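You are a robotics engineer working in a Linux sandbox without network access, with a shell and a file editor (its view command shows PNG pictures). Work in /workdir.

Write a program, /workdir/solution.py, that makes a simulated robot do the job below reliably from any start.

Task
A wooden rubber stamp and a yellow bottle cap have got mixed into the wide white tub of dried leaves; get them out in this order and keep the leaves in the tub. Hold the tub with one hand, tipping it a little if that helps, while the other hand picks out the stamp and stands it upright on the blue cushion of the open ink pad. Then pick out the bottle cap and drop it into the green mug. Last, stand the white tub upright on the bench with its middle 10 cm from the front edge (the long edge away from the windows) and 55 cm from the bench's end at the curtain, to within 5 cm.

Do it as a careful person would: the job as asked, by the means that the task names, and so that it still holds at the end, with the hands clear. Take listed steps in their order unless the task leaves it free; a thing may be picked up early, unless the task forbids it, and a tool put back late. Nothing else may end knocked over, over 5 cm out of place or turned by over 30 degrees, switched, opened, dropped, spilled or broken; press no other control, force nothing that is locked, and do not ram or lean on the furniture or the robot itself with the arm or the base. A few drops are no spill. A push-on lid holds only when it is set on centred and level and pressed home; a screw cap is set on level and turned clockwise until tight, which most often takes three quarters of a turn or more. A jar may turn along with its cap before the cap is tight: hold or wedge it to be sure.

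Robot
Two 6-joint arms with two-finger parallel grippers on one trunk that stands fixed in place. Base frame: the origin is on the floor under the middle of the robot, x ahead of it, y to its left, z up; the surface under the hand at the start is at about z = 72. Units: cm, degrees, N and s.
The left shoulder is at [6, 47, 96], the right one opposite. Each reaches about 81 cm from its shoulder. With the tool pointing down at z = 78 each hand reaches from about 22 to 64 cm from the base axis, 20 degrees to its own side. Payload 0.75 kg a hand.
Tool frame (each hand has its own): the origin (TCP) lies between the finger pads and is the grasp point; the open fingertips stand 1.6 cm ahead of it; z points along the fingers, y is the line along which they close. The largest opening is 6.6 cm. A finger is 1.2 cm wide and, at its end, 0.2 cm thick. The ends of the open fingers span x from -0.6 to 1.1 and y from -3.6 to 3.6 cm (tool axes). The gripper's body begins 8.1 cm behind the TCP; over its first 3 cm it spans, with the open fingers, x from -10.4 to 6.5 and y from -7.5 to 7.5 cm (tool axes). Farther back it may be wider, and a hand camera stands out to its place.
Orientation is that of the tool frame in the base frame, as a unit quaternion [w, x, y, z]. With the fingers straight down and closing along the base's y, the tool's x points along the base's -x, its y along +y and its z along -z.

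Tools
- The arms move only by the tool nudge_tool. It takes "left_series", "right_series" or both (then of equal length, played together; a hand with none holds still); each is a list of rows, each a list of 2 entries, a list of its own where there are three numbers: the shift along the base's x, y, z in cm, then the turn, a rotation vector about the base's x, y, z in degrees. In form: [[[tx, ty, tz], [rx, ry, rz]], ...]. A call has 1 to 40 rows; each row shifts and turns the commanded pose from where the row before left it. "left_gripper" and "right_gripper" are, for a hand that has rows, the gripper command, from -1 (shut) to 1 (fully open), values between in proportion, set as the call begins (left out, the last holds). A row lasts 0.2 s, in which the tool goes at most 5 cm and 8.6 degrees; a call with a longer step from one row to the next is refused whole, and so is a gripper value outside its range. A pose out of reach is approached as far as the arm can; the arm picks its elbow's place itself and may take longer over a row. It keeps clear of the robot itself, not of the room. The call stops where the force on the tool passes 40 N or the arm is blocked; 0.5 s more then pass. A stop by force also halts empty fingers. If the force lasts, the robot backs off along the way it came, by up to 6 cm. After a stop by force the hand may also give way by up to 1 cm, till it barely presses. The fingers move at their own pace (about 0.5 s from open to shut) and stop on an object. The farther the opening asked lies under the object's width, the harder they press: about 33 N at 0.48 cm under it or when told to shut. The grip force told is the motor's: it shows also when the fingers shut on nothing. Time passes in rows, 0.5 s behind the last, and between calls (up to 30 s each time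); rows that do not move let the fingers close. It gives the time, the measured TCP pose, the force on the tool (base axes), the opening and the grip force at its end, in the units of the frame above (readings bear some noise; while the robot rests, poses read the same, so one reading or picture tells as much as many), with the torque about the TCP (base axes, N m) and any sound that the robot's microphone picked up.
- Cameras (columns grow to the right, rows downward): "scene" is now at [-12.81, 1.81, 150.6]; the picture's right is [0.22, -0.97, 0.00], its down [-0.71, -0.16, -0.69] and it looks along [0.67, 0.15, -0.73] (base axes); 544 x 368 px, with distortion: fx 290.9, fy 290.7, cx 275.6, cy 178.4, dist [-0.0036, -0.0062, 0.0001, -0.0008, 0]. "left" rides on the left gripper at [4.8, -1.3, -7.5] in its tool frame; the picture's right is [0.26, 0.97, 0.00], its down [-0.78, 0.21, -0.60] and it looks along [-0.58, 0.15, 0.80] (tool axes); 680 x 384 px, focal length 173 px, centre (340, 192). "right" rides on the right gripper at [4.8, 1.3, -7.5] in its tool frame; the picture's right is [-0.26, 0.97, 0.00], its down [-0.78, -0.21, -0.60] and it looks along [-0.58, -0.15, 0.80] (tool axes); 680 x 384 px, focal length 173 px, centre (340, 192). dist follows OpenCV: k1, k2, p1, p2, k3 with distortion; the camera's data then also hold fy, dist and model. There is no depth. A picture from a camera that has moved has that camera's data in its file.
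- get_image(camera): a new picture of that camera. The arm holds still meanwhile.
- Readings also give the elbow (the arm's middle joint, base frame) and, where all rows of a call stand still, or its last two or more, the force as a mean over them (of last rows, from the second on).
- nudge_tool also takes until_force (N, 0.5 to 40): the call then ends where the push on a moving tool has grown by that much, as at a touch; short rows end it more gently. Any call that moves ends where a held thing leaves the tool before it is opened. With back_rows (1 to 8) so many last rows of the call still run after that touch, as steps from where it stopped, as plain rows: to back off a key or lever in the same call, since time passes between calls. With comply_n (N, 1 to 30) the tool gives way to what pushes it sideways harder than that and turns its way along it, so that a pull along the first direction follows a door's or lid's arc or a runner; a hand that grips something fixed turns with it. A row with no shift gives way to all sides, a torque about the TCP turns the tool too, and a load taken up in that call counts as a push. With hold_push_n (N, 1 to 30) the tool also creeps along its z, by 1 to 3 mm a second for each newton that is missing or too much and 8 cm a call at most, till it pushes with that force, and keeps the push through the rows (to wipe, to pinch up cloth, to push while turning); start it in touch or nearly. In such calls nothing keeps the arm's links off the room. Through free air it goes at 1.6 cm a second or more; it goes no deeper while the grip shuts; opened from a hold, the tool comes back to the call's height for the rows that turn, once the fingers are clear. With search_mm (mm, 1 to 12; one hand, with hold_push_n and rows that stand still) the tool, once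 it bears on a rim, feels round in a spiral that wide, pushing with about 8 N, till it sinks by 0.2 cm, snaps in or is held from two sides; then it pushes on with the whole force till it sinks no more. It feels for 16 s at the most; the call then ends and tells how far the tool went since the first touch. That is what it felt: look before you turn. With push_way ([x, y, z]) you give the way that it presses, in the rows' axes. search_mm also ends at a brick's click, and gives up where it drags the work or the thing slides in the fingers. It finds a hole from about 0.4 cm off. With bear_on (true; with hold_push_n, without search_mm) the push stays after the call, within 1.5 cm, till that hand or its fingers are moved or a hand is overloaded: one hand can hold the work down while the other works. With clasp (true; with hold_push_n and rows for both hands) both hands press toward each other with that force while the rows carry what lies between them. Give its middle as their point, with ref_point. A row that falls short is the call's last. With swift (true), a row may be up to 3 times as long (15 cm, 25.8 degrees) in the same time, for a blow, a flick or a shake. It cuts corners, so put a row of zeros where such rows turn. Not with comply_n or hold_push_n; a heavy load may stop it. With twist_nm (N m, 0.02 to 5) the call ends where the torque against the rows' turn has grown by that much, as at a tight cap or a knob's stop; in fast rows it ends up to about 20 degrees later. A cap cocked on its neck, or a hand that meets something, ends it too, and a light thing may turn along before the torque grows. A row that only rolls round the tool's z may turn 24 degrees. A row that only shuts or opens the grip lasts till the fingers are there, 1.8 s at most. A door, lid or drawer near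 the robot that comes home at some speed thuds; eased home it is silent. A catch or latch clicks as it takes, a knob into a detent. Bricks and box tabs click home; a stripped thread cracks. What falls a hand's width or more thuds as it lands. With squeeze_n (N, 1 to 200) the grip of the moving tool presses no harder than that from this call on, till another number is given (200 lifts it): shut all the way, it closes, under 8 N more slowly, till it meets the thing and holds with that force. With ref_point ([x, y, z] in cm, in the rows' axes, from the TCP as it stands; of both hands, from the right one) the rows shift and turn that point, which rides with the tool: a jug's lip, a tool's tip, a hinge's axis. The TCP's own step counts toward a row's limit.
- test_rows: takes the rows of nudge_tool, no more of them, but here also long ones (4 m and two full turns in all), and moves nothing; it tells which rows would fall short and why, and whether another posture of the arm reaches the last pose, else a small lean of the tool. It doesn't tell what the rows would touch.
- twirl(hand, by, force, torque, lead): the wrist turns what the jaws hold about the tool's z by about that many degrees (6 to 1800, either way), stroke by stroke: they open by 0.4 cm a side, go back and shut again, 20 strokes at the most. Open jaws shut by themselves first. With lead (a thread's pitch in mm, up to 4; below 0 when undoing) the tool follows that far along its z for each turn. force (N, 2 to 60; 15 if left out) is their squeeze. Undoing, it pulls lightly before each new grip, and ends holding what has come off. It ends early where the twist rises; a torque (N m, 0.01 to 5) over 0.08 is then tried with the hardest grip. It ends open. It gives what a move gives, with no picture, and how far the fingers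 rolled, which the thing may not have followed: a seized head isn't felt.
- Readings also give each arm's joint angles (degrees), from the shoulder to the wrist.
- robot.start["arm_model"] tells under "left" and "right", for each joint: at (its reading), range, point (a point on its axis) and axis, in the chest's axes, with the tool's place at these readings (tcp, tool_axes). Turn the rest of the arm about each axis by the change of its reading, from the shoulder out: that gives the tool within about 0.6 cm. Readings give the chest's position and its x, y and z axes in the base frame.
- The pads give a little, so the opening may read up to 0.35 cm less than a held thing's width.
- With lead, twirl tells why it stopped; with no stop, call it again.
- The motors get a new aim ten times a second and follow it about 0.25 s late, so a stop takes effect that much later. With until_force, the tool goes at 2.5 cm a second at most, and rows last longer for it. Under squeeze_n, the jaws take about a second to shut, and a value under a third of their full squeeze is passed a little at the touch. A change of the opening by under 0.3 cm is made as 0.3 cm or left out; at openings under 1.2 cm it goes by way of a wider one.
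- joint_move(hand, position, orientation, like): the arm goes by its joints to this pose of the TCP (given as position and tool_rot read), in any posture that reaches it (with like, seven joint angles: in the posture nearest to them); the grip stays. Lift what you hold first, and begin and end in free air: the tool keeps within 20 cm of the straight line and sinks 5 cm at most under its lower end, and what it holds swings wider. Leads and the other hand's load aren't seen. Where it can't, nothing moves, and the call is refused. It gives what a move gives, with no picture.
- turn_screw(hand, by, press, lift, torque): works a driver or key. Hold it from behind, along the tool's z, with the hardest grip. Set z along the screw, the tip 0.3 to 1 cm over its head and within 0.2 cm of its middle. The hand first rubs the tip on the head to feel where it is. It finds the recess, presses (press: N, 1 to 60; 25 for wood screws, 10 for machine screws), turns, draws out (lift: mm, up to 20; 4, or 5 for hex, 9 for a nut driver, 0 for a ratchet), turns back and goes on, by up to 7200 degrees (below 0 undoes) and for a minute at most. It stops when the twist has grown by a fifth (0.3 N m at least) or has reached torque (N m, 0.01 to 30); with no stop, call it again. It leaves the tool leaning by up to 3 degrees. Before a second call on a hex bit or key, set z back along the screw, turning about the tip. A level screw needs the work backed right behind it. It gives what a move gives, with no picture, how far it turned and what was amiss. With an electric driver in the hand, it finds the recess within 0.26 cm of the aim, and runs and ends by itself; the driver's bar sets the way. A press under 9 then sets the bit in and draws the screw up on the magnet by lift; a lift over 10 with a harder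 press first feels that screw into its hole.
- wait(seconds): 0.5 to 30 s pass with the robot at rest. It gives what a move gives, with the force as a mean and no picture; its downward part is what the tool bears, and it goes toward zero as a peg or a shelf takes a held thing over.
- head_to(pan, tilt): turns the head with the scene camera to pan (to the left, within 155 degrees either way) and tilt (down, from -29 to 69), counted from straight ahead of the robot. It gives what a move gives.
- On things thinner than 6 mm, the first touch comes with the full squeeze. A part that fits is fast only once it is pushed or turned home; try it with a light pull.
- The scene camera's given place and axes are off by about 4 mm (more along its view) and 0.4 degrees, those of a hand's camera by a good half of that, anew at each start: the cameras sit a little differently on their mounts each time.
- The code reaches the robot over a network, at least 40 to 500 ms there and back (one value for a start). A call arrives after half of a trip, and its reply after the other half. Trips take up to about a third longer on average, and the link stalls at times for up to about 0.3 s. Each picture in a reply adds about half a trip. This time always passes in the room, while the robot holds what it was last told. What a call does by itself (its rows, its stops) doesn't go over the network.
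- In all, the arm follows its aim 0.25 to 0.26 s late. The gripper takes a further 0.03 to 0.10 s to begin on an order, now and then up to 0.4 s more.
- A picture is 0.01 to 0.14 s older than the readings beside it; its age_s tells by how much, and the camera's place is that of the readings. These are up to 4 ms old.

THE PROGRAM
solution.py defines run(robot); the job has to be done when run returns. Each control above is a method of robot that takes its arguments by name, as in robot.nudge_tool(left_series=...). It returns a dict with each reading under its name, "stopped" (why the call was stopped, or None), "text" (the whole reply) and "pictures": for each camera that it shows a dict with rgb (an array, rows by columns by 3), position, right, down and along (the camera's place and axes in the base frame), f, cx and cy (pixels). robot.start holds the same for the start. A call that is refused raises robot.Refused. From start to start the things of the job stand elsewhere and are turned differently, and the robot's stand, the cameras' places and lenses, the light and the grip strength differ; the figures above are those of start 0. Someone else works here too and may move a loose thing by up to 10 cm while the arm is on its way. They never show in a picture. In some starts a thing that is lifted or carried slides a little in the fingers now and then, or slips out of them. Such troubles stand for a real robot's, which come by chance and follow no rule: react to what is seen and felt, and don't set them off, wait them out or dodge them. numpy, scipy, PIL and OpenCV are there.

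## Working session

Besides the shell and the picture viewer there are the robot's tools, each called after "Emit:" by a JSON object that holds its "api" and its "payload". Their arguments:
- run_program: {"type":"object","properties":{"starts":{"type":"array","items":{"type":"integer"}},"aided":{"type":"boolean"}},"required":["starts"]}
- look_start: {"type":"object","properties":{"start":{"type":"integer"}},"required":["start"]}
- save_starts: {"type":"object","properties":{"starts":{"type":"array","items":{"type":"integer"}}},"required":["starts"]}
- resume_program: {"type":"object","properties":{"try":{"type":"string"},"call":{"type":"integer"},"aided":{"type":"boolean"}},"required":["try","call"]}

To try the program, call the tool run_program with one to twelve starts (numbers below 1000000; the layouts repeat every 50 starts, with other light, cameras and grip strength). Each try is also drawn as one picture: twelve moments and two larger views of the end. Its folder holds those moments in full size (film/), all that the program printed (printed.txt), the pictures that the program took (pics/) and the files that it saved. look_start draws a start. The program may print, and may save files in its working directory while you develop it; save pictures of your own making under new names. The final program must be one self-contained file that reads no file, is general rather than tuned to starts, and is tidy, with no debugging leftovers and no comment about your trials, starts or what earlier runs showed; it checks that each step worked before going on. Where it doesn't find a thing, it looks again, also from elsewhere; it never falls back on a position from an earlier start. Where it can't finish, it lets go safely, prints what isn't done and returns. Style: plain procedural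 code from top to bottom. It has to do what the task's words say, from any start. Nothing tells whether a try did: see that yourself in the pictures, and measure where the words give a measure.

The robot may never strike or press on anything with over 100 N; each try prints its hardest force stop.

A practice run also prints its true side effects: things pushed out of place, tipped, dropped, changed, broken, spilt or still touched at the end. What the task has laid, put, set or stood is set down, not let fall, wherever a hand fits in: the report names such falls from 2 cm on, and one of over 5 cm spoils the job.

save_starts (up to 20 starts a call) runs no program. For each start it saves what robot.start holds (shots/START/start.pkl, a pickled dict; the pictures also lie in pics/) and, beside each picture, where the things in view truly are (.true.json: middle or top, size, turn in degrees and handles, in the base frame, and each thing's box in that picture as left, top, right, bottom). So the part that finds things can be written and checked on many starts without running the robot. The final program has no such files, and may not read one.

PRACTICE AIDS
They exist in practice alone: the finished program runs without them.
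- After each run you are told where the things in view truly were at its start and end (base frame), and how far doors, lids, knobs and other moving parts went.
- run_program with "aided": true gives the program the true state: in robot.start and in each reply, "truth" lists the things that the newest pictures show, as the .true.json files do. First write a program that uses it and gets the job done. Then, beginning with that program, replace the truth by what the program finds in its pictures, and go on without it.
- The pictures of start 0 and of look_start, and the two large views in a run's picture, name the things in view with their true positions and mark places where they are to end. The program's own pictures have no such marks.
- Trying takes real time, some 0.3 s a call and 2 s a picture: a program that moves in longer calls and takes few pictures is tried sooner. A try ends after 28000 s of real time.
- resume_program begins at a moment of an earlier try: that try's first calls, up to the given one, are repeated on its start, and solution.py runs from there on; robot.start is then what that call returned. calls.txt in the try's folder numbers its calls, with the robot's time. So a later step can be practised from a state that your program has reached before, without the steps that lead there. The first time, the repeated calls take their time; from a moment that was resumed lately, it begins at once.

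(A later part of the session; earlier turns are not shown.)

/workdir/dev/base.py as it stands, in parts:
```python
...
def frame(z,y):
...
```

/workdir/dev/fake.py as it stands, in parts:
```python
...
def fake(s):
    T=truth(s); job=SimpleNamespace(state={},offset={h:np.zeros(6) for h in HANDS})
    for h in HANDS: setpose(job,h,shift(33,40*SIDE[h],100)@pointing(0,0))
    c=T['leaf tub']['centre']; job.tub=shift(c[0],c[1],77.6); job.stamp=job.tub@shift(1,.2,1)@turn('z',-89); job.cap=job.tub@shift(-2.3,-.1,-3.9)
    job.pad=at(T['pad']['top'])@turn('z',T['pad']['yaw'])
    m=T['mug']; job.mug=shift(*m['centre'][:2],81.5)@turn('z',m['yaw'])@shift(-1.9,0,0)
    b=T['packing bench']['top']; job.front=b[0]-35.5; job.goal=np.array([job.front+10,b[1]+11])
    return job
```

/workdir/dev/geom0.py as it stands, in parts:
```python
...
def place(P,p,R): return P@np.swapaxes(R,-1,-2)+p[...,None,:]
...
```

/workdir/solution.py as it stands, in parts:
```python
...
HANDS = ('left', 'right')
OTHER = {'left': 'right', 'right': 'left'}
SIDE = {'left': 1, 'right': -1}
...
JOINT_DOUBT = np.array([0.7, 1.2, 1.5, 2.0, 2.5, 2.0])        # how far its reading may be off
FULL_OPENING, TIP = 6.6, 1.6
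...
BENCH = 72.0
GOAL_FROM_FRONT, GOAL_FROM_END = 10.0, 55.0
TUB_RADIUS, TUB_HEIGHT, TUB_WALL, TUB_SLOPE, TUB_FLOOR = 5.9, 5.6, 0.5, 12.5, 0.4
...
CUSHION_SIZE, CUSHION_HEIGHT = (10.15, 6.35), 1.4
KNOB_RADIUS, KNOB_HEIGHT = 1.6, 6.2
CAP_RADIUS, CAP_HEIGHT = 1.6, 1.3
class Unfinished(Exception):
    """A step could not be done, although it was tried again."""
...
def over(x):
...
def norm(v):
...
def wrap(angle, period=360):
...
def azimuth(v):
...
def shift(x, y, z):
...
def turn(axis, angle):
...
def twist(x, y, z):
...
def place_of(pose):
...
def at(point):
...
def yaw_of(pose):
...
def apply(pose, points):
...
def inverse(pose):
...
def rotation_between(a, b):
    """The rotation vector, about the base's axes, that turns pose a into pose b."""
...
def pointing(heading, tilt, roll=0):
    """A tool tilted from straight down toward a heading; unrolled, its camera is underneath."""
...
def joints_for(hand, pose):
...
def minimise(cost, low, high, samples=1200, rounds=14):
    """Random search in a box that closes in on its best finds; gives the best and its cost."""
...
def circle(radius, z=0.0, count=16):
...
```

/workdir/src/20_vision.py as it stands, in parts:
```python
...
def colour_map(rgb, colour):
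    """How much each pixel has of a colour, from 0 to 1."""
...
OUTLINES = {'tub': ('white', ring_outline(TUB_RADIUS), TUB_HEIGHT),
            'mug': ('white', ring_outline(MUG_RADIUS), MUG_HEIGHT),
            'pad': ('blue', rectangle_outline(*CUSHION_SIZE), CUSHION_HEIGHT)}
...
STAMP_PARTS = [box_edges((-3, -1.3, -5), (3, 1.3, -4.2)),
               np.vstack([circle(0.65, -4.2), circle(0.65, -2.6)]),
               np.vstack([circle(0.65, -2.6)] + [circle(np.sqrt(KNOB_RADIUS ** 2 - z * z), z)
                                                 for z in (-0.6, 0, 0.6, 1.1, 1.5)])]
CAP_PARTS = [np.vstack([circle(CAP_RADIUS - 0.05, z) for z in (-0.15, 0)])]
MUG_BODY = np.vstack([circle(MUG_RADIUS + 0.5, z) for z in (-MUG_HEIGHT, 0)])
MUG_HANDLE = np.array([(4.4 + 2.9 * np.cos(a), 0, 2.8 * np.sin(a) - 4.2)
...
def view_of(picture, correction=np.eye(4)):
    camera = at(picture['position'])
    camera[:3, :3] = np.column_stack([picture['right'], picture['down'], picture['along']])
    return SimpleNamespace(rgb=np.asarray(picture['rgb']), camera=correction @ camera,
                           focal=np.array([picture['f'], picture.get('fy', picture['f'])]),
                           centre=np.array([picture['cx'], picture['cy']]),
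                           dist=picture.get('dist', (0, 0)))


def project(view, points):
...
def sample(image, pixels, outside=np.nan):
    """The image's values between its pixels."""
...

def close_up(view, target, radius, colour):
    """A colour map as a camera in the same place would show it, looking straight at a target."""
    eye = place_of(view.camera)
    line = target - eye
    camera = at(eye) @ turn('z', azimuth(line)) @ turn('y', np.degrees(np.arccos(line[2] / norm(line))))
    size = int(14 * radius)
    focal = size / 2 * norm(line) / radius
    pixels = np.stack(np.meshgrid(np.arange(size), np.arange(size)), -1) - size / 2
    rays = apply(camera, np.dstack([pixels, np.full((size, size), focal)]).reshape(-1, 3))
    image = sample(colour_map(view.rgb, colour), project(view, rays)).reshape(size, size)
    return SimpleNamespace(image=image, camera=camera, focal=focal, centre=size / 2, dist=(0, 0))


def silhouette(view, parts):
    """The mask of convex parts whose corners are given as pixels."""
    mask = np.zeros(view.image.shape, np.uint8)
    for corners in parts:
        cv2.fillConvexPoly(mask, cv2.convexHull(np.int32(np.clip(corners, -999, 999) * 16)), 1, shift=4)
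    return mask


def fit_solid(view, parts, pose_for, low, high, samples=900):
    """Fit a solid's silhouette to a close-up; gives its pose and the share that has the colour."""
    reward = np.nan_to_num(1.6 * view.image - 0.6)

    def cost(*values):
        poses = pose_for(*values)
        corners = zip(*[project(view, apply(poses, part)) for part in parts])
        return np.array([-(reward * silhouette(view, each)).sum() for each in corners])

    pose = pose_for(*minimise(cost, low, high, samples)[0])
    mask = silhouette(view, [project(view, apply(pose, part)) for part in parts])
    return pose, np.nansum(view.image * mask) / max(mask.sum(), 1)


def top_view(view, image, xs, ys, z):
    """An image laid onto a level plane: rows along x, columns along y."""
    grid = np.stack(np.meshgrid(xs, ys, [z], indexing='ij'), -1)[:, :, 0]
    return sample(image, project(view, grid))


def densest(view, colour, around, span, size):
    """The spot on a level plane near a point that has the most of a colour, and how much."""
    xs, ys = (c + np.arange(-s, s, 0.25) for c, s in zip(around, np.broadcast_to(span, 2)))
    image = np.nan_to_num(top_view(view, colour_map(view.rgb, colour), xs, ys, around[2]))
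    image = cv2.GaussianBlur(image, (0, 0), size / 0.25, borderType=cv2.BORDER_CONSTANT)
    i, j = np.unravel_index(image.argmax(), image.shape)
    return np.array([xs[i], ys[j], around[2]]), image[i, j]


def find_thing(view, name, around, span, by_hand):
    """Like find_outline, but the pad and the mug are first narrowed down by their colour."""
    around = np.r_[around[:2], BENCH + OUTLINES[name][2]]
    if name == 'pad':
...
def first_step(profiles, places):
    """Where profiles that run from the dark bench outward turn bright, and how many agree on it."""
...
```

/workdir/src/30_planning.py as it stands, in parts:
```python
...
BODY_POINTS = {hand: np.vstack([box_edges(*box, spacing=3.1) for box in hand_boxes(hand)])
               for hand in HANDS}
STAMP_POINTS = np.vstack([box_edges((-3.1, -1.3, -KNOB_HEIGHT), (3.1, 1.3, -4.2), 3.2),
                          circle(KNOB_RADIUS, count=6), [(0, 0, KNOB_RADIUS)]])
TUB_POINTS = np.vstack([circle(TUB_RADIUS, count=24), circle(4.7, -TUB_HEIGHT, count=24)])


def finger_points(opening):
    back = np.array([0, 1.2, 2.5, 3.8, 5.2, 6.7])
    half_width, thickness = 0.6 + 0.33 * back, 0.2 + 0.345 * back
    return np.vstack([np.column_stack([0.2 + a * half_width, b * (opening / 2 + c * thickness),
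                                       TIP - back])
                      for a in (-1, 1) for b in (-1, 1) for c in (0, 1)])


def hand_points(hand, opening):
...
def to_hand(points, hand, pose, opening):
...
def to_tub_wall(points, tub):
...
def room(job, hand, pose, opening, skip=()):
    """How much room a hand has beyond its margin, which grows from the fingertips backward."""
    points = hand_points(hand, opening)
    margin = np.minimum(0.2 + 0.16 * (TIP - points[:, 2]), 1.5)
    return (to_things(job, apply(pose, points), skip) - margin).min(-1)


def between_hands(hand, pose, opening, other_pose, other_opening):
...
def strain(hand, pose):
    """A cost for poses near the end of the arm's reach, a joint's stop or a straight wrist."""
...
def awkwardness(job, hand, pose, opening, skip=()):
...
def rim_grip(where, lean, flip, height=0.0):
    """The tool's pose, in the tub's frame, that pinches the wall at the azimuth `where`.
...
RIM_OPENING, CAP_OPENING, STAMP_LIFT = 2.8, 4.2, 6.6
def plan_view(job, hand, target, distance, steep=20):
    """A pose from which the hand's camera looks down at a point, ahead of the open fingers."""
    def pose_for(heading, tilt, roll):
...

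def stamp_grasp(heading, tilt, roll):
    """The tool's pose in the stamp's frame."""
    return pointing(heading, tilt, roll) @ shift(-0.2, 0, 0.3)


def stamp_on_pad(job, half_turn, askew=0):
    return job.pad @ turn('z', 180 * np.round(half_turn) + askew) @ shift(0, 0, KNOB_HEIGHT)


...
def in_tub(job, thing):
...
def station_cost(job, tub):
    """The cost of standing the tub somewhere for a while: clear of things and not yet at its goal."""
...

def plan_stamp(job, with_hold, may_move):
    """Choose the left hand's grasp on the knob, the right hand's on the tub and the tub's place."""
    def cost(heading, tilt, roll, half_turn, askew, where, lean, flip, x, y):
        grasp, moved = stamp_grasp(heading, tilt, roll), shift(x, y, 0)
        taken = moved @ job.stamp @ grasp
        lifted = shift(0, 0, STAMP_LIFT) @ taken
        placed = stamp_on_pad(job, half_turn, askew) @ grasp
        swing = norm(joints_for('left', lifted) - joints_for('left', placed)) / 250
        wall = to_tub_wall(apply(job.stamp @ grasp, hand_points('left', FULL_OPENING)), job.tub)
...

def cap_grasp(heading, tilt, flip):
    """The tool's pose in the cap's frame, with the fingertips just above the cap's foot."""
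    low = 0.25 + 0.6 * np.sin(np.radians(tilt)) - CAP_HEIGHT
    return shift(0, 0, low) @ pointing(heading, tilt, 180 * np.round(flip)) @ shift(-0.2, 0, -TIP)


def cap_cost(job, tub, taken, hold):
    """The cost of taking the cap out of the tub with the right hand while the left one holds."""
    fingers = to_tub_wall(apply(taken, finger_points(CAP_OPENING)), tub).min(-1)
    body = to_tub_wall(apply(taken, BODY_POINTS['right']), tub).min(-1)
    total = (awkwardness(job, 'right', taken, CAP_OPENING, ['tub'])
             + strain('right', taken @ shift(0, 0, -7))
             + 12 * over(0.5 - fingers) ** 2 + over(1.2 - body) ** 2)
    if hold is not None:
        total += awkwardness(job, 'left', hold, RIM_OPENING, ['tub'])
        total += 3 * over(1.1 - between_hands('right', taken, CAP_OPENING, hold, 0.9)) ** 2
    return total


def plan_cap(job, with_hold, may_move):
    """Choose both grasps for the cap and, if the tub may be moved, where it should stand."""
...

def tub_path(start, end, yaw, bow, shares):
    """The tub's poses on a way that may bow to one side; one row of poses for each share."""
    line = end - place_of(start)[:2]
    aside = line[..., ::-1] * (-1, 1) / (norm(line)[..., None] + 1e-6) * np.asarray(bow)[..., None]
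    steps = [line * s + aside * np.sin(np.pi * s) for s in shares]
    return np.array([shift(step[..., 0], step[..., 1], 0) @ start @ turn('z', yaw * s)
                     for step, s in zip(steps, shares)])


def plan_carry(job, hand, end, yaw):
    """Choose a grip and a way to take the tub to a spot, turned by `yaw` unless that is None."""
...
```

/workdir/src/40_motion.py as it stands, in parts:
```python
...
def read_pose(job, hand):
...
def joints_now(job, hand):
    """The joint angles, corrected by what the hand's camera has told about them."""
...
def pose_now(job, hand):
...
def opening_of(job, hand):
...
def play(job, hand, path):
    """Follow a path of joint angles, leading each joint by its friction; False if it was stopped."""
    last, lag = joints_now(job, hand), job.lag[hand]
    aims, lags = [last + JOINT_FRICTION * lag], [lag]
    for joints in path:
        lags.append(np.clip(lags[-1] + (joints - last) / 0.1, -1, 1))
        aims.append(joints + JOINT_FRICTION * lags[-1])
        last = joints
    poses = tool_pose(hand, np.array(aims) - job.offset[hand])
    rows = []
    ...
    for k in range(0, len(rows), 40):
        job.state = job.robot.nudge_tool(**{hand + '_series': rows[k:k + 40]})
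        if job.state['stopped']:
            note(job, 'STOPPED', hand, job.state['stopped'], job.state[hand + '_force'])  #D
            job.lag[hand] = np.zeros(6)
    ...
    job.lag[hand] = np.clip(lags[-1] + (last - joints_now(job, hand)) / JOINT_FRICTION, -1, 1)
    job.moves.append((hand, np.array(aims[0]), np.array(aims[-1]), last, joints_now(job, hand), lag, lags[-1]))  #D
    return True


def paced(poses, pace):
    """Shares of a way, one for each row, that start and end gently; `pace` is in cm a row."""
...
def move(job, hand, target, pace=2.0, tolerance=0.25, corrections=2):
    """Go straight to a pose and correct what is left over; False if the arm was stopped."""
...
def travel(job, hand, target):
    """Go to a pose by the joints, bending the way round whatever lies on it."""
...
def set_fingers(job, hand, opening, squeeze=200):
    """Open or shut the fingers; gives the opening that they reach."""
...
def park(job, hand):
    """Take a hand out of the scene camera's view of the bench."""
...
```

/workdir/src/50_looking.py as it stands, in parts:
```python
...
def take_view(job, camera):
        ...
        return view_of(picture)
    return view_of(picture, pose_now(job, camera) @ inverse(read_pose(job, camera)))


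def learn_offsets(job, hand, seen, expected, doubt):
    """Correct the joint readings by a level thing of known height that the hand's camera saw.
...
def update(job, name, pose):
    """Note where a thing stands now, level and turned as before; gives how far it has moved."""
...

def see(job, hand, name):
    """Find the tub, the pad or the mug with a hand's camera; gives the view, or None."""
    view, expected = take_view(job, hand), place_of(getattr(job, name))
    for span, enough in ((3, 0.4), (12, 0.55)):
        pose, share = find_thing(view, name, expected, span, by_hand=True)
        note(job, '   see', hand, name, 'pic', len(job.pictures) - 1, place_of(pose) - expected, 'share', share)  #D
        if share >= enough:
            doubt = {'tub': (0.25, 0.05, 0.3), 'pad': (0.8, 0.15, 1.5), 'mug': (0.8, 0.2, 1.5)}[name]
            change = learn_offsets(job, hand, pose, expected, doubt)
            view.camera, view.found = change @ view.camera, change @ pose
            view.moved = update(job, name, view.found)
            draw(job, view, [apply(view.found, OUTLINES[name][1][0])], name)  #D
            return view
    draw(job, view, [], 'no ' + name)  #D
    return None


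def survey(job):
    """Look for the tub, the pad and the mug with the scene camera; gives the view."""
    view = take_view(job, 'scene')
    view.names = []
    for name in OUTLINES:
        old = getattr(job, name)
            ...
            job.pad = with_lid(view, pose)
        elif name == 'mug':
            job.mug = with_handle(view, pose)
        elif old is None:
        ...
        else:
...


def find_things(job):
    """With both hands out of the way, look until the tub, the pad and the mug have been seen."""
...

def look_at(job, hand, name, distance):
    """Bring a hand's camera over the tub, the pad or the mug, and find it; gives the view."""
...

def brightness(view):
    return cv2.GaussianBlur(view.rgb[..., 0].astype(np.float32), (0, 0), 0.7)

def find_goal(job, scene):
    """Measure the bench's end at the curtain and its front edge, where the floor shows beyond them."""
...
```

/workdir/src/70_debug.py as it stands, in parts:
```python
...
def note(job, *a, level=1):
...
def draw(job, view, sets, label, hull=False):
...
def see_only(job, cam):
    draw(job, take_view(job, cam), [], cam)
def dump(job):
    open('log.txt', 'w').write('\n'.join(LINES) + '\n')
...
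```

View /tmp/m.png

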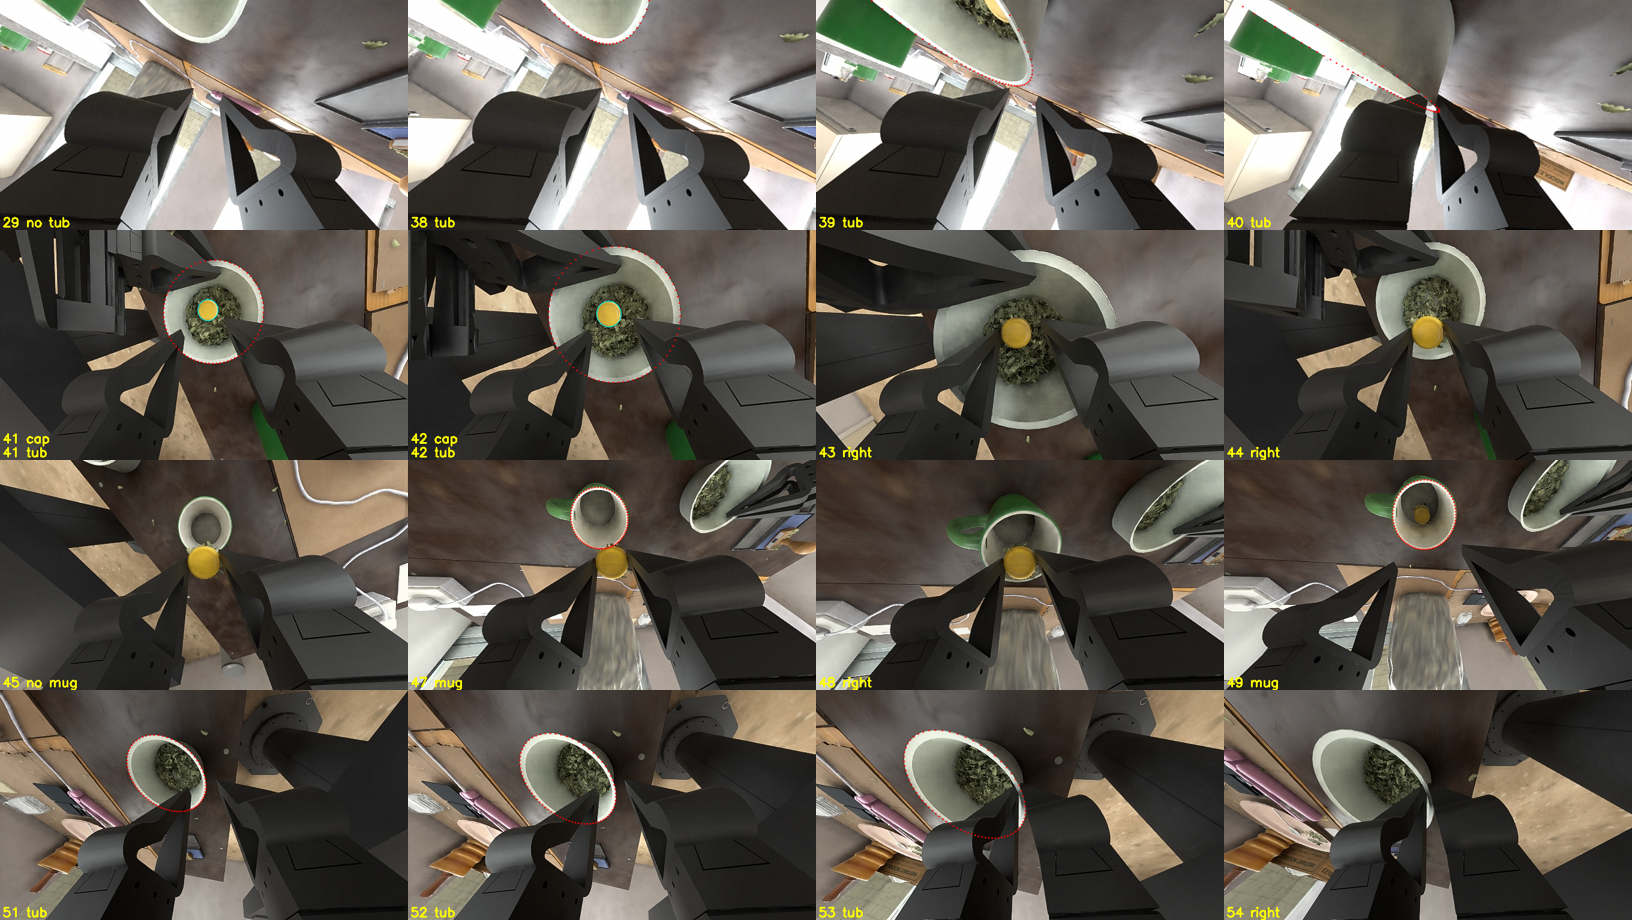

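```bash
cd /workdir && cp -r src /workdir/dev/src_v1 && python - <<'E'
import re
def sub(path, old, new, count=1):
    s=open(path).read()
    assert old in s, (path, old)
    open(path,'w').write(s.replace(old,new,count))

V='src/20_vision.py'
sub(V,'''MUG_BODY = np.vstack''','''SOLIDS = {'stamp': ('wood', STAMP_PARTS), 'cap': ('yellow', CAP_PARTS)}
MUG_BODY = np.vstack''')
sub(V,'''                           dist=picture.get('dist', (0, 0)))''','''                           dist=picture.get('dist', (0, 0)), fingers=[], found=None, moved=np.inf)''')
s=open(V).read()
a=s.index('def close_up('); b=s.index('def top_view(')
s=s[:a]+'''def silhouette(view, parts):
    """The mask of convex parts whose corners are given as pixels."""
    mask = np.zeros(view.image.shape, np.uint8)
    for corners in parts:
        cv2.fillConvexPoly(mask, cv2.convexHull(np.int32(np.clip(corners, -999, 999) * 16)), 1, shift=4)
    return mask


def close_up(view, target, radius, colour):
    """A colour map as a camera in the same place would show it, looking straight at a target.

    What lies outside the picture or behind the hand's own fingers is left open, as NaN.
    """
    eye = place_of(view.camera)
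    line = target - eye
    camera = at(eye) @ turn('z', azimuth(line)) @ turn('y', np.degrees(np.arccos(line[2] / norm(line))))
    size = int(14 * radius)
    focal = size / 2 * norm(line) / radius
    pixels = np.stack(np.meshgrid(np.arange(size), np.arange(size)), -1) - size / 2
    rays = apply(camera, np.dstack([pixels, np.full((size, size), focal)]).reshape(-1, 3))
    image = sample(colour_map(view.rgb, colour), project(view, rays)).reshape(size, size)
    near = SimpleNamespace(image=image, camera=camera, focal=focal, centre=size / 2, dist=(0, 0))
    hidden = silhouette(near, [project(near, apply(view.camera, finger)) for finger in view.fingers])
    image[(hidden > 0) & (image < 0.4)] = np.nan
    return near


def fit_solid(views, name, pose_for, spans, samples=900, prior=0):
    """Fit the stamp's or the cap's silhouette; `pose_for` takes values within plus or minus `spans`.

    Gives the pose, the share of the silhouette that has the thing's colour, and a score.
    """
    colour, parts = SOLIDS[name]
    spans = np.array(spans, float)
    middle = apply(pose_for(*0 * spans), np.vstack(parts)).mean(0)
    close_ups = [close_up(view, middle, spans[0] + 6, colour) for view in views]
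    rewards = [np.nan_to_num(1.6 * near.image - 0.6) for near in close_ups]

    def masks(near, poses):
        corners = zip(*[project(near, apply(poses, part)) for part in parts])
        return (silhouette(near, each) for each in corners)

    def cost(*values):
        values = np.array(values)
        poses = pose_for(*values * spans[:, None])
        scores = [[cv2.sumElems(reward * mask)[0] for mask in masks(near, poses)]
                  for near, reward in zip(close_ups, rewards)]
        return prior * (values ** 2).sum(0) - np.sum(scores, 0)

    best, price = minimise(cost, -np.ones(len(spans)), np.ones(len(spans)), samples)
    pose = pose_for(*best * spans)
    inside = np.concatenate([near.image[next(masks(near, pose[None])) > 0] for near in close_ups])
    known = np.isfinite(inside).sum()
    return pose, np.nansum(inside) / max(known, len(inside) / 2, 1), -price


'''+s[b:]
s=s.replace('''    if name == 'mug':
        spot,''','''    if name == 'mug' and np.max(span) > 6:
        spot,''')
open(V,'w').write(s)

P='src/30_planning.py'
sub(P,'''    """How much room a hand has beyond its margin, which grows from the fingertips backward."""
    points = hand_points(hand, opening)
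    margin = np.minimum(0.2 + 0.16 * (TIP - points[:, 2]), 1.5)
''','''    """How much room a hand has beyond its margin, which grows from the fingertips backward."""
    points = np.vstack([hand_points(hand, opening), job.load[hand]])
    margin = np.clip(0.2 + 0.16 * (TIP - points[:, 2]), 0.2, 1.5)
''')
s=open(P).read()
a=s.index('def stamp_grasp('); b=s.index('def stamp_on_pad(')
s=s[:a]+'''def stamp_grasp(heading, tilt, roll, depth):
    """The tool's pose in the stamp's frame."""
    return pointing(heading, tilt, roll) @ shift(-0.2, 0, depth)


'''+s[b:]
a=s.index('def plan_stamp('); b=s.index('def cap_grasp(')
s=s[:a]+'''def plan_stamp(job, hand, with_hold, may_move):
    """Choose the hand's grasp on the knob, the other hand's on the tub and the tub's place."""
    other = OTHER[hand]

    def cost(heading, tilt, roll, half_turn, askew, where, lean, flip, x, y):
        grasp, moved = stamp_grasp(heading, tilt, roll, 0.3), shift(x, y, 0)
        taken = moved @ job.stamp @ grasp
        lifted = shift(0, 0, STAMP_LIFT) @ taken
        placed = stamp_on_pad(job, half_turn, askew) @ grasp
        swing = norm(joints_for(hand, lifted) - joints_for(hand, placed)) / 250
        wall = to_tub_wall(apply(job.stamp @ grasp, hand_points(hand, FULL_OPENING)), job.tub)
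        total = (awkwardness(job, hand, taken, FULL_OPENING, ['stamp', 'tub'])
                 + awkwardness(job, hand, placed, FULL_OPENING, ['stamp'])
                 + strain(hand, taken @ shift(0, 0, -6)) + strain(hand, shift(0, 0, 4) @ placed)
                 + 2 * over(0.9 - wall.min(-1)) ** 2
                 + swing ** 2 + (askew / 14) ** 2 + ((tilt - 30) / 40) ** 2 + (roll / 50) ** 2)
        hold = pose_now(job, other)
        if with_hold:
            hold = moved @ job.tub @ rim_grip(SIDE[hand] * where, lean, flip)
            total += awkwardness(job, other, hold, RIM_OPENING, ['tub', 'stamp']) + (lean / 80) ** 2
            total += strain(other, shift(0, 0, 7) @ hold)
        if may_move:
            total += station_cost(job, moved @ job.tub)
        stamps = [apply(shift(x, y, z) @ job.stamp, STAMP_POINTS) for z in (0, STAMP_LIFT)]
        gaps = [between_hands(hand, pose, FULL_OPENING, hold, 1) for pose in (taken, lifted)]
        gaps += [to_hand(points, other, hold, 1).min(-1) + 0.5 for points in stamps]
        return total + over(2.2 - np.minimum.reduce(gaps)) ** 2

    free = 12 * may_move
    best, price = minimise(cost, (-180, 5, -40, 0, -10, -290, -54, 0, -free, -free),
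                           (180, 62, 40, 1, 10, -50, 54, 1, free, free), 7000 if with_hold else 1500, 18)
    return SimpleNamespace(grasp=stamp_grasp(*best[:3], 0.3), half_turn=best[3], askew=best[4],
                           best=best,  #D
                           grip=(SIDE[hand] * best[5], *best[6:8]), tub=shift(*best[8:], 0) @ job.tub,
                           yaw=0, price=price)


'''+s[b:]
a=s.index('def cap_cost('); b=s.index('def tub_path(')
s=s[:a]+'''def plan_cap(job, hand, with_hold, may_move):
    """Choose the hand's grasp on the cap, the other hand's on the tub and the tub's place and turn."""
    other, cap = OTHER[hand], at(place_of(inverse(job.tub) @ job.cap))
    side = azimuth(place_of(cap))

    def tub_for(x, y, yaw):
        return shift(x, y, 0) @ job.tub @ turn('z', yaw)

    def cost(heading, tilt, flip, where, lean, hold_flip, x, y, yaw):
        tub = tub_for(x, y, yaw)
        taken = tub @ cap @ cap_grasp(side + heading, tilt, flip)
        fingers = to_tub_wall(apply(taken, finger_points(CAP_OPENING)), tub).min(-1)
        body = to_tub_wall(apply(taken, BODY_POINTS[hand]), tub).min(-1)
        total = (awkwardness(job, hand, taken, CAP_OPENING, ['tub'])
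                 + strain(hand, taken @ shift(0, 0, -7)) + (tilt / 90) ** 2
                 + 12 * over(0.5 - fingers) ** 2 + over(1.2 - body) ** 2)
        if with_hold:
            hold = tub @ rim_grip(side + where, lean, hold_flip)
            total += awkwardness(job, other, hold, RIM_OPENING, ['tub'])
            total += 3 * over(1.1 - between_hands(hand, taken, CAP_OPENING, hold, 0.9)) ** 2
        return total + station_cost(job, tub) + (yaw / 200) ** 2 if may_move else total

    free = np.array([16, 16, 150]) * may_move
    fan = 40 if 1.2 < norm(place_of(cap)[:2]) < TUB_RADIUS else 180
    options = [minimise(cost, np.r_[-fan, 0, 0, -fan - 5, lean - 10, 0, -free],
                        np.r_[fan, 34, 1, fan + 5, lean + 10, 1, free], 5000 if may_move else 2500, 18)
               for lean in ((-48, 48) if with_hold else (0,))]
    best, price = min(options, key=lambda option: option[1])
    return SimpleNamespace(grasp=cap_grasp(yaw_of(job.tub) - yaw_of(job.cap) + side + best[0], *best[1:3]),
                           grip=(side + best[3], *best[4:6]), tub=tub_for(*best[6:]), price=price,
                           best=best,  #D
                           yaw=best[8])


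'''+s[b:]
s=s.replace('''def finger_points(opening):''','''def finger_points(opening, sides=(-1, 1)):''').replace("for a in (-1, 1) for b in (-1, 1) for c in (0, 1)])","for a in (-1, 1) for b in sides for c in (0, 1)])")
s=s.replace('''TUB_POINTS =''','''NOTHING = np.zeros((0, 3))
TUB_POINTS =''')
open(P,'w').write(s)

M='src/40_motion.py'
sub(M,'''        if job.state['stopped']:
            note''','''        track(job, hand, rows[k:k + 40])  #D
        if job.state['stopped']:
            note''')
sub(M,'''np.array(aims[0]), np.array(aims[-1]), last, joints_now(job, hand), lag, lags[-1]))''','''joints_for(hand, job.commanded[hand]), joints_for(hand, read_pose(job, hand)), last - job.offset[hand], lag, lags[-1], len(rows)))''')
open('src/70_debug.py','w').write(open('src/70_debug.py').read().replace('def dump(job):','''def track(job, hand, rows):
    P = job.commanded[hand].copy()
    for t, r in rows:
        P[:3, 3] += t
        P[:3, :3] = Rotation.from_rotvec(r, degrees=True).as_matrix() @ P[:3, :3]
    job.commanded[hand] = read_pose(job, hand) if job.state['stopped'] else P
def dump(job):'''))

L='src/50_looking.py'
sub(L,'''    return view_of(picture, pose_now(job, camera) @ inverse(read_pose(job, camera)))
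''','''    tool = pose_now(job, camera)
    view = view_of(picture, tool @ inverse(read_pose(job, camera)))
    view.fingers = [apply(inverse(view.camera) @ tool, finger_points(opening_of(job, camera), [side]))
                    for side in (-1, 1)]
    return view
''')
s=open(L).read()
a=s.index('def see('); b=s.index('def survey(')
s=s[:a]+'''def see(job, hand, name):
    """Take a view with a hand's camera and find the tub, the pad or the mug in it.

    The view tells where the thing was found, if it was, and how far it had moved.
    """
    view, expected = take_view(job, hand), place_of(getattr(job, name))
    for span, enough in ((3, 0.55 if name == 'pad' else 0.4), (12, 0.55)):
        pose, share = find_thing(view, name, expected, span, by_hand=True)
        note(job, '   see', hand, name, 'pic', len(job.pictures) - 1, place_of(pose) - expected, 'share', share)  #D
        if share >= enough:
            doubt = {'tub': (0.25, 0.05, 0.4), 'pad': (0.8, 0.15, 2.0), 'mug': (0.8, 0.2, 2.0)}[name]
            change = learn_offsets(job, hand, pose, expected, doubt)
            view.camera, view.found = change @ view.camera, change @ pose
            view.moved = update(job, name, view.found)
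            draw(job, view, [apply(view.found, OUTLINES[name][1][0])], name)  #D
            break
    else:  #D
        draw(job, view, [], 'no ' + name)  #D
    return view


'''+s[b:]
a=s.index('def look_at('); b=s.index('def brightness(')
s=s[:a]+'''def look_at(job, hand, name, distance, steep=20):
    """Bring a hand's camera over the tub, the pad or the mug, and find it; gives the view."""
    for attempt in range(4):
        target = place_of(getattr(job, name))
        travel(job, hand, plan_view(job, hand, target, distance + 3 * (attempt // 2), steep))
        view = see(job, hand, name)
        if view.moved < 2.5:
            return view
        if view.found is None and attempt > 0:
            park(job, hand)
        survey(job)
    raise Unfinished('the ' + name + ' was not found from close by')


'''+s[b:]
a=s.index('def find_goal(')
s=s[:a]+'''def find_end(job, view):
    """The y of the bench's end at the curtain, where the floor shows beyond it."""
    x, y, _ = place_of(job.tub)
    xs, ys = np.arange(x - 22, x + 8, 0.5), np.arange(y + 30, y + 80, 0.25)
    for pan in (15, 30, 45):
        end, votes = first_step(top_view(view, brightness(view), xs, ys, BENCH), ys)
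        note(job, 'end', end, votes)  #D
        if votes >= 10:
            return end
        job.state = job.robot.head_to(pan=pan, tilt=52)
        view = take_view(job, 'scene')
        job.state = job.robot.head_to(pan=0, tilt=52)
    raise Unfinished("the bench's end was not found")


def find_front(job):
    """The x of the bench's front edge, measured in a hand's view that also shows the tub."""
    for hand, back in (('left', 7), ('right', 7), ('left', 12), ('right', 3)):
        park(job, OTHER[hand])
        set_fingers(job, hand, RIM_OPENING)
        travel(job, hand, shift(-back, 0, 0) @ at(place_of(job.tub)) @ pointing(-80 * SIDE[hand], 12)
               @ shift(-2.5, 0, -11))
        view = see(job, hand, 'tub')
        x, y, _ = place_of(job.tub)
        xs, ys = np.arange(x - 7, x - 40, -0.25), np.arange(y - 25, y + 25, 0.5)
        front, votes = first_step(top_view(view, brightness(view), xs, ys, BENCH).T, xs)
        note(job, 'front', front, votes)  #D
        draw(job, view, [] if front is None else [np.array([[front, v, BENCH] for v in ys[::2]])], 'front')  #D
        if view.found is not None and votes >= 10:
            return front
    raise Unfinished("the bench's front edge was not found")


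def ground_under(job, spot):
    """The height of what a small thing rests on at a spot."""
    if in_tub(job, at(spot)):
        return BENCH + TUB_FLOOR
    on_pad = abs(place_of(inverse(job.pad) @ at(spot))[:2]) < (5.5, 3.6)
    return BENCH + CUSHION_HEIGHT * on_pad.all()


def view_near(job, hand, spot):
    """A hand's view that is corrected by the tub or the pad, whichever is nearer to a spot."""
    return see(job, hand, min(('tub', 'pad'), key=lambda name: norm(place_of(getattr(job, name)) - spot)))


def find_upright(job, view, name, spot, span):
    """Look for the stamp or the cap standing near a spot; gives its pose, share and score."""
    height = ground_under(job, spot) + {'stamp': KNOB_HEIGHT, 'cap': CAP_HEIGHT}[name]
    pose, share, score = fit_solid([view], name, lambda x, y, yaw: shift(spot[0] + x, spot[1] + y, height)
                                   @ turn('z', yaw), (span, span, 90 * (name == 'stamp')))
    note(job, '   upright', name, place_of(pose), 'from spot', place_of(pose)[:2] - spot[:2], yaw_of(pose), 'share', share, 'score', score)  #D
    draw(job, view, [apply(pose, part) for part in SOLIDS[name][1]], name, True)  #D
    return pose, share, score


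def refit(job, hand, name):
    """Correct the pose of the stamp or the cap from close by; False if it is not where it was."""
    planned = place_of(getattr(job, name))
    view = view_near(job, hand, planned)
    old = getattr(job, name)
    spot = place_of(old)
    pose, share, _ = fit_solid([view], name, lambda x, y, z, yaw: at(spot) @ shift(x, y, z) @ turn('z', yaw)
                               @ at(-spot) @ old,
                               (2, 2, 0.2 if view.found is not None else 1, 20 * (name == 'stamp')), prior=10)
    note(job, '   refit', name, place_of(pose) - spot, rotation_between(old, pose)[2], 'share', share)  #D
    draw(job, view, [apply(pose, part) for part in SOLIDS[name][1]], name, True)  #D
    if share < 0.5 or norm(place_of(pose) - planned) > 2.5:
        return False
    setattr(job, name, pose)
    return True
'''
open(L,'w').write(s)
E
cat > src/60_task.py <<'E'

# ----------------------------------------------------------------------------------- the tub

def take_hold(job, hand, grip):
    """Pinch the tub's wall; False if the tub is elsewhere than planned for, or was missed."""
    planned = place_of(job.tub)
    park(job, OTHER[hand])
    set_fingers(job, hand, RIM_OPENING)
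    survey(job)
    travel(job, hand, job.tub @ rim_grip(*grip, 3.5) @ shift(0, 0, -6))
    if see(job, hand, 'tub').found is None or norm(place_of(job.tub) - planned) > 2.5:
        return False
    move(job, hand, job.tub @ rim_grip(*grip, 3.5), pace=1.2, corrections=1)
    if see(job, hand, 'tub').found is not None and norm(place_of(job.tub) - planned) > 2.5:
        return False
    job.holder, job.grip = hand, grip
    if move(job, hand, job.tub @ rim_grip(*grip), pace=1.2) and 0.15 < set_fingers(job, hand, 0) < 1.5:
        see_only(job, hand)  #D
        return True
    let_go_of_tub(job)
    return False


def let_go_of_tub(job):
    hand, job.holder = job.holder, None
    if hand is not None:
        set_fingers(job, hand, RIM_OPENING)
        raised = pose_now(job, hand) @ inverse(rim_grip(*job.grip)) @ rim_grip(*job.grip, 6)
        move(job, hand, raised, corrections=0)
        park(job, hand)


def carry_tub(job, end, yaw=None):
    """Carry the tub just above the bench to a spot and set it down there."""
    plan = min((plan_carry(job, hand, end, yaw) for hand in HANDS), key=lambda plan: plan.price)
    note(job, 'carry', plan)  #D
    hand = plan.hand
    if not take_hold(job, hand, plan.grip):
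        return
    start, held, lift = job.tub, rim_grip(*plan.grip), shift(0, 0, 0.9)
    rough = tub_path(start, plan.end, plan.yaw, plan.bow, np.linspace(0, 1, 9)) @ held
    tubs = tub_path(start, plan.end, plan.yaw, plan.bow, paced(rough, 1.5))
    if (move(job, hand, lift @ start @ held, pace=0.6, corrections=1)
            and play(job, hand, joints_for(hand, lift @ tubs @ held))):
        see_only(job, hand)  #D
        move(job, hand, tubs[-1] @ held, pace=0.5, corrections=1)
    note(job, '   width', opening_of(job, hand))  #D
    now = pose_now(job, hand) @ inverse(held)
    moved = shift(*place_of(now)[:2], place_of(start)[2]) @ turn('z', yaw_of(now)) @ inverse(start)
    for name in [name for name in SOLIDS if in_tub(job, getattr(job, name))] + ['tub']:
        setattr(job, name, moved @ getattr(job, name))
    let_go_of_tub(job)


def prepare(job, hand, name, planner, may_move):
    """Plan to take a thing; if it is in the tub, the other hand takes hold of that.

    Gives the plan, or None if the tub was moved to a handier place or could not be held.
    """
    with_hold = in_tub(job, getattr(job, name))
    plan = planner(job, hand, with_hold, False)
    note(job, 'plan', name, plan.price, plan.best)  #D
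    if with_hold and may_move and plan.price > 1.6:
        better = planner(job, hand, True, True)
        note(job, 'plan moved', name, better.price, better.best)  #D
        if better.price < plan.price - 0.6:
            carry_tub(job, place_of(better.tub)[:2], better.yaw)
            return None
    if with_hold and not take_hold(job, OTHER[hand], plan.grip):
        return None
    return plan


def pick(job, hand, name, grasp, opening, squeeze):
    """Go to the stamp or the cap along the fingers, correcting by sight, and grip it."""
    set_fingers(job, hand, opening)
    travel(job, hand, getattr(job, name) @ grasp @ shift(0, 0, -8))
    if not refit(job, hand, name):
        return False
    move(job, hand, getattr(job, name) @ grasp @ shift(0, 0, -4), pace=1.2, corrections=1)
    if refit(job, hand, name) and move(job, hand, getattr(job, name) @ grasp, pace=1.0):
        note(job, '   gap', between_hands(hand, pose_now(job, hand), opening, pose_now(job, OTHER[hand]), 0.9))  #D
        see_only(job, hand)  #D
        if set_fingers(job, hand, 0, squeeze) > 1:
            return True
        set_fingers(job, hand, opening)
    move(job, hand, pose_now(job, hand) @ shift(0, 0, -7), corrections=0)
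    return False


def holds(job, hand):
    if opening_of(job, hand) < 1:
        note(job, 'LOST', hand)  #D
        see_only(job, hand)  #D
        job.load[hand] = NOTHING
    return len(job.load[hand]) > 0


# --------------------------------------------------------------------------------- the stamp

def grasp_in_hand(job, hand, view, grasp):
    """Measure how the stamp hangs in the hand; gives the tool's pose in the stamp's frame."""
    tool = pose_now(job, hand)
    pose, share, _ = fit_solid([view], 'stamp', lambda x, y, z, a, b, c: tool @ shift(x, y, z) @ twist(a, b, c)
                               @ inverse(grasp), (1.2, 0.3, 1.2, 15, 30, 15), 1500, prior=25)
    note(job, '   in hand', place_of(inverse(tool) @ pose @ grasp), rotation_between(np.eye(4), inverse(tool) @ pose @ grasp), share, 'width', opening_of(job, hand))  #D
    draw(job, view, [apply(pose, part) for part in STAMP_PARTS], 'in hand', True)  #D
    return inverse(pose) @ tool if share > 0.55 else grasp


def stand_stamp(job, hand, plan):
    """Lift the stamp, take it to the cushion, set it down and let go."""
    job.stamp, job.load[hand], grasp = None, apply(inverse(plan.grasp), STAMP_POINTS), plan.grasp
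    move(job, hand, shift(0, 0, STAMP_LIFT + 0.5) @ pose_now(job, hand), pace=1.2, tolerance=0.7)
    if not holds(job, hand):
        return
    grasp_in_hand(job, hand, take_view(job, hand), grasp)  #D
    for attempt in range(4):
        placed = stamp_on_pad(job, plan.half_turn, plan.askew) @ grasp
        views = shift(0, 0, -KNOB_HEIGHT) @ placed @ shift(-2.5, np.array([-4, 4]), -13)
        views[:, 2, 3] = np.maximum(views[:, 2, 3], placed[2, 3] + 5.5)
        costs = awkwardness(job, hand, views, 3) + norm(place_of(views) - place_of(job.tub)) / 50
        travel(job, hand, views[np.argsort(costs)[attempt % 2]])
        if not holds(job, hand):
            return
        if see(job, hand, 'pad').moved < 3:
            break
        survey(job)
    for height in (1.5, -0.4):
        placed = stamp_on_pad(job, plan.half_turn, plan.askew) @ grasp
        move(job, hand, shift(0, 0, height) @ placed, pace=1.0, corrections=1)
        if not holds(job, hand):
            return
        grasp = grasp_in_hand(job, hand, take_view(job, hand), grasp)
    set_fingers(job, hand, FULL_OPENING)
    job.stamp, job.load[hand] = pose_now(job, hand) @ inverse(grasp), NOTHING
    move(job, hand, pose_now(job, hand) @ shift(0, 0, -7), corrections=0)


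def put_stamp(job):
    hand = 'left' if place_of(job.pad)[1] > place_of(job.tub)[1] else 'right'
    for attempt in range(6):
        park(job, OTHER[hand])
        view = look_at(job, hand, 'tub', 10)
        job.stamp, share, _ = find_upright(job, view, 'stamp', place_of(job.tub), 3)
        if share < 0.55:
            raise Unfinished('the stamp was not found')
        plan = prepare(job, hand, 'stamp', plan_stamp, attempt < 2)
        if plan is None:
            continue
        if pick(job, hand, 'stamp', plan.grasp, FULL_OPENING, 200):
            stand_stamp(job, hand, plan)
            if job.stamp is None:
                let_go_of_tub(job)
                park(job, hand)
                survey(job)
                raise Unfinished('the stamp was lost')
            view = look_at(job, hand, 'pad', 13)
            job.stamp, share, _ = find_upright(job, view, 'stamp', place_of(job.pad), 3)
            note(job, 'RESULT stamp', place_of(inverse(job.pad) @ job.stamp), wrap(yaw_of(job.stamp) - yaw_of(job.pad), 180), share)  #D
            let_go_of_tub(job)
            return
        let_go_of_tub(job)
    raise Unfinished('the stamp could not be taken')


# ----------------------------------------------------------------------------------- the cap

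def drop_cap(job, hand):
    job.cap, job.load[hand] = None, circle(CAP_RADIUS, TIP, 6)
    move(job, hand, pose_now(job, hand) @ shift(0, 0, -8), pace=1.5, corrections=0)
    see_only(job, hand)  #D
    if not holds(job, hand):
        return
    look_at(job, hand, 'mug', 7)
    if not holds(job, hand):
        return
    tips = pose_now(job, hand) @ shift(0.2, 0, 1)
    move(job, hand, at(place_of(job.mug) + (0, 0, 0.6) - place_of(tips)) @ pose_now(job, hand), pace=1.2)
    see_only(job, hand)  #D
    set_fingers(job, hand, CAP_OPENING + 0.4)
    job.load[hand] = NOTHING
    move(job, hand, shift(0, 0, 5) @ pose_now(job, hand), corrections=0)


def cap_in_mug(job, hand):
    view = look_at(job, hand, 'mug', 7, steep=4)
    amount = densest(view, 'yellow', np.r_[place_of(job.mug)[:2], BENCH + 1.8], 3, 0.8)[1]
    note(job, 'RESULT cap in mug', amount)  #D
    return amount > 0.3


def put_cap(job):
    hand = 'left' if place_of(job.mug)[1] > place_of(job.tub)[1] else 'right'
    for attempt in range(6):
        park(job, OTHER[hand])
        survey(job)
        view = look_at(job, hand, 'tub', 10)
        job.cap, share, _ = find_upright(job, view, 'cap', place_of(job.tub), 3)
        if share < 0.4:
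            raise Unfinished('the cap was not found')
        plan = prepare(job, hand, 'cap', plan_cap, attempt < 2)
        if plan is None:
            continue
        if pick(job, hand, 'cap', plan.grasp, CAP_OPENING, 15):
            drop_cap(job, hand)
            let_go_of_tub(job)
            if cap_in_mug(job, hand):
                return
        let_go_of_tub(job)
    raise Unfinished('the cap could not be taken')


def put_tub(job):
    for attempt in range(5):
        find_things(job)
        note(job, 'RESULT tub', place_of(job.tub)[:2] - job.goal, 'goal', job.goal)  #D
        if attempt > 0 and norm(place_of(job.tub)[:2] - job.goal) < 2.5:
            return
        carry_tub(job, job.goal)
    raise Unfinished('the tub does not stand at its place')


# ----------------------------------------------------------------------------------- the job

def run(robot):
    job = SimpleNamespace(robot=robot, state=robot.start, holder=None, grip=None,
                          tub=None, pad=None, mug=None, stamp=None, cap=None, front=None, goal=None,
                          load={hand: NOTHING for hand in HANDS},
                          offset={hand: np.zeros(6) for hand in HANDS},
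                          lag={hand: np.zeros(6) for hand in HANDS},
                          spread={hand: np.diag(JOINT_DOUBT ** 2) for hand in HANDS})
    job.learnt_at = {hand: joints_now(job, hand) for hand in HANDS}
    job.pictures, job.drawn, job.moves = [], [], []  #D
    job.commanded = {hand: read_pose(job, hand) for hand in HANDS}  #D
    try:
        end = find_end(job, find_things(job))
        job.front = find_front(job)
        job.goal = np.array([job.front + GOAL_FROM_FRONT, end - GOAL_FROM_END])
        put_stamp(job)
        put_cap(job)
        put_tub(job)
    except (Unfinished, robot.Refused) as trouble:
        print('Not done:', trouble)
    finally:  #D
        dump(job)  #D
E
python build.py && python -m pyflakes solution.py 2>/dev/null | head; sed -i 's/job=SimpleNamespace(state={},/job=SimpleNamespace(state={},load={h:NOTHING for h in HANDS},/' dev/fake.py && python - <<'E'
import sys; sys.path.insert(0,'/workdir/dev')
from fake import *
D=pickle.load(open('/workdir/runs/009_start0/log.pkl','rb'))
job=fake(0)
t=time.time(); p=plan_stamp(job,'left',True,False); print(p.price,p.best,time.time()-t)
t=time.time(); p=plan_cap(job,'right',True,True); print(p.price,p.best,time.time()-t)
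v=view_of(D['pictures'][5]); 
pose,sh=find_thing(v,'tub',place_of(job.tub),4,True); print(place_of(pose),sh)
t=time.time(); print(fit_solid([v],'stamp',lambda x,y,yaw: pose@shift(x,y,1)@turn('z',yaw),(3,3,90)),time.time()-t)
print(fit_solid([v],'cap',lambda x,y,yaw: pose@shift(x,y,-3.9)@turn('z',yaw),(3,3,0)),time.time()-t)
v=view_of(D['pictures'][49]); pose,sh=find_thing(v,'mug',np.array([44,-30,81]),5,True); print(place_of(pose),sh, densest(v,'yellow',place_of(pose)-(0,0,7.7),3,.8))
E
```

```text
lines 1271
4.23910615008657 [  16.9   40.2   27.1    0.9   -0.3 -151.7  -26.2    0.6    0.     0. ] 2.4028050899505615
1.2749502733401783 [  9.6  23.1   0.6  -6.  -49.6   0.7  -7.6  -7.9 -98.4] 2.229325532913208
[49.9  2.  77.2] 0.8888888888888888
(array([[-0. , -1. ,  0. , 51. ],
       [ 1. , -0. , -0. ,  2.1],
       [ 0. ,  0. ,  1. , 78.2],
       [ 0. ,  0. ,  0. ,  1. ]]), np.float64(0.9716865882915409), np.float64(869.7303377985954)) 0.1270313262939453
(array([[ 1. , -0. ,  0. , 47.5],
       [ 0. ,  1. , -0. ,  2. ],
       [-0. ,  0. ,  1. , 73.4],
       [ 0. ,  0. ,  0. ,  1. ]]), np.float64(0.9636812466572433), np.float64(385.2330328822136)) 0.18608403205871582
[ 44.3 -29.8  81.4] 1.0 (array([ 45.5, -29.3,  73.7]), np.float32(0.8219394))
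```

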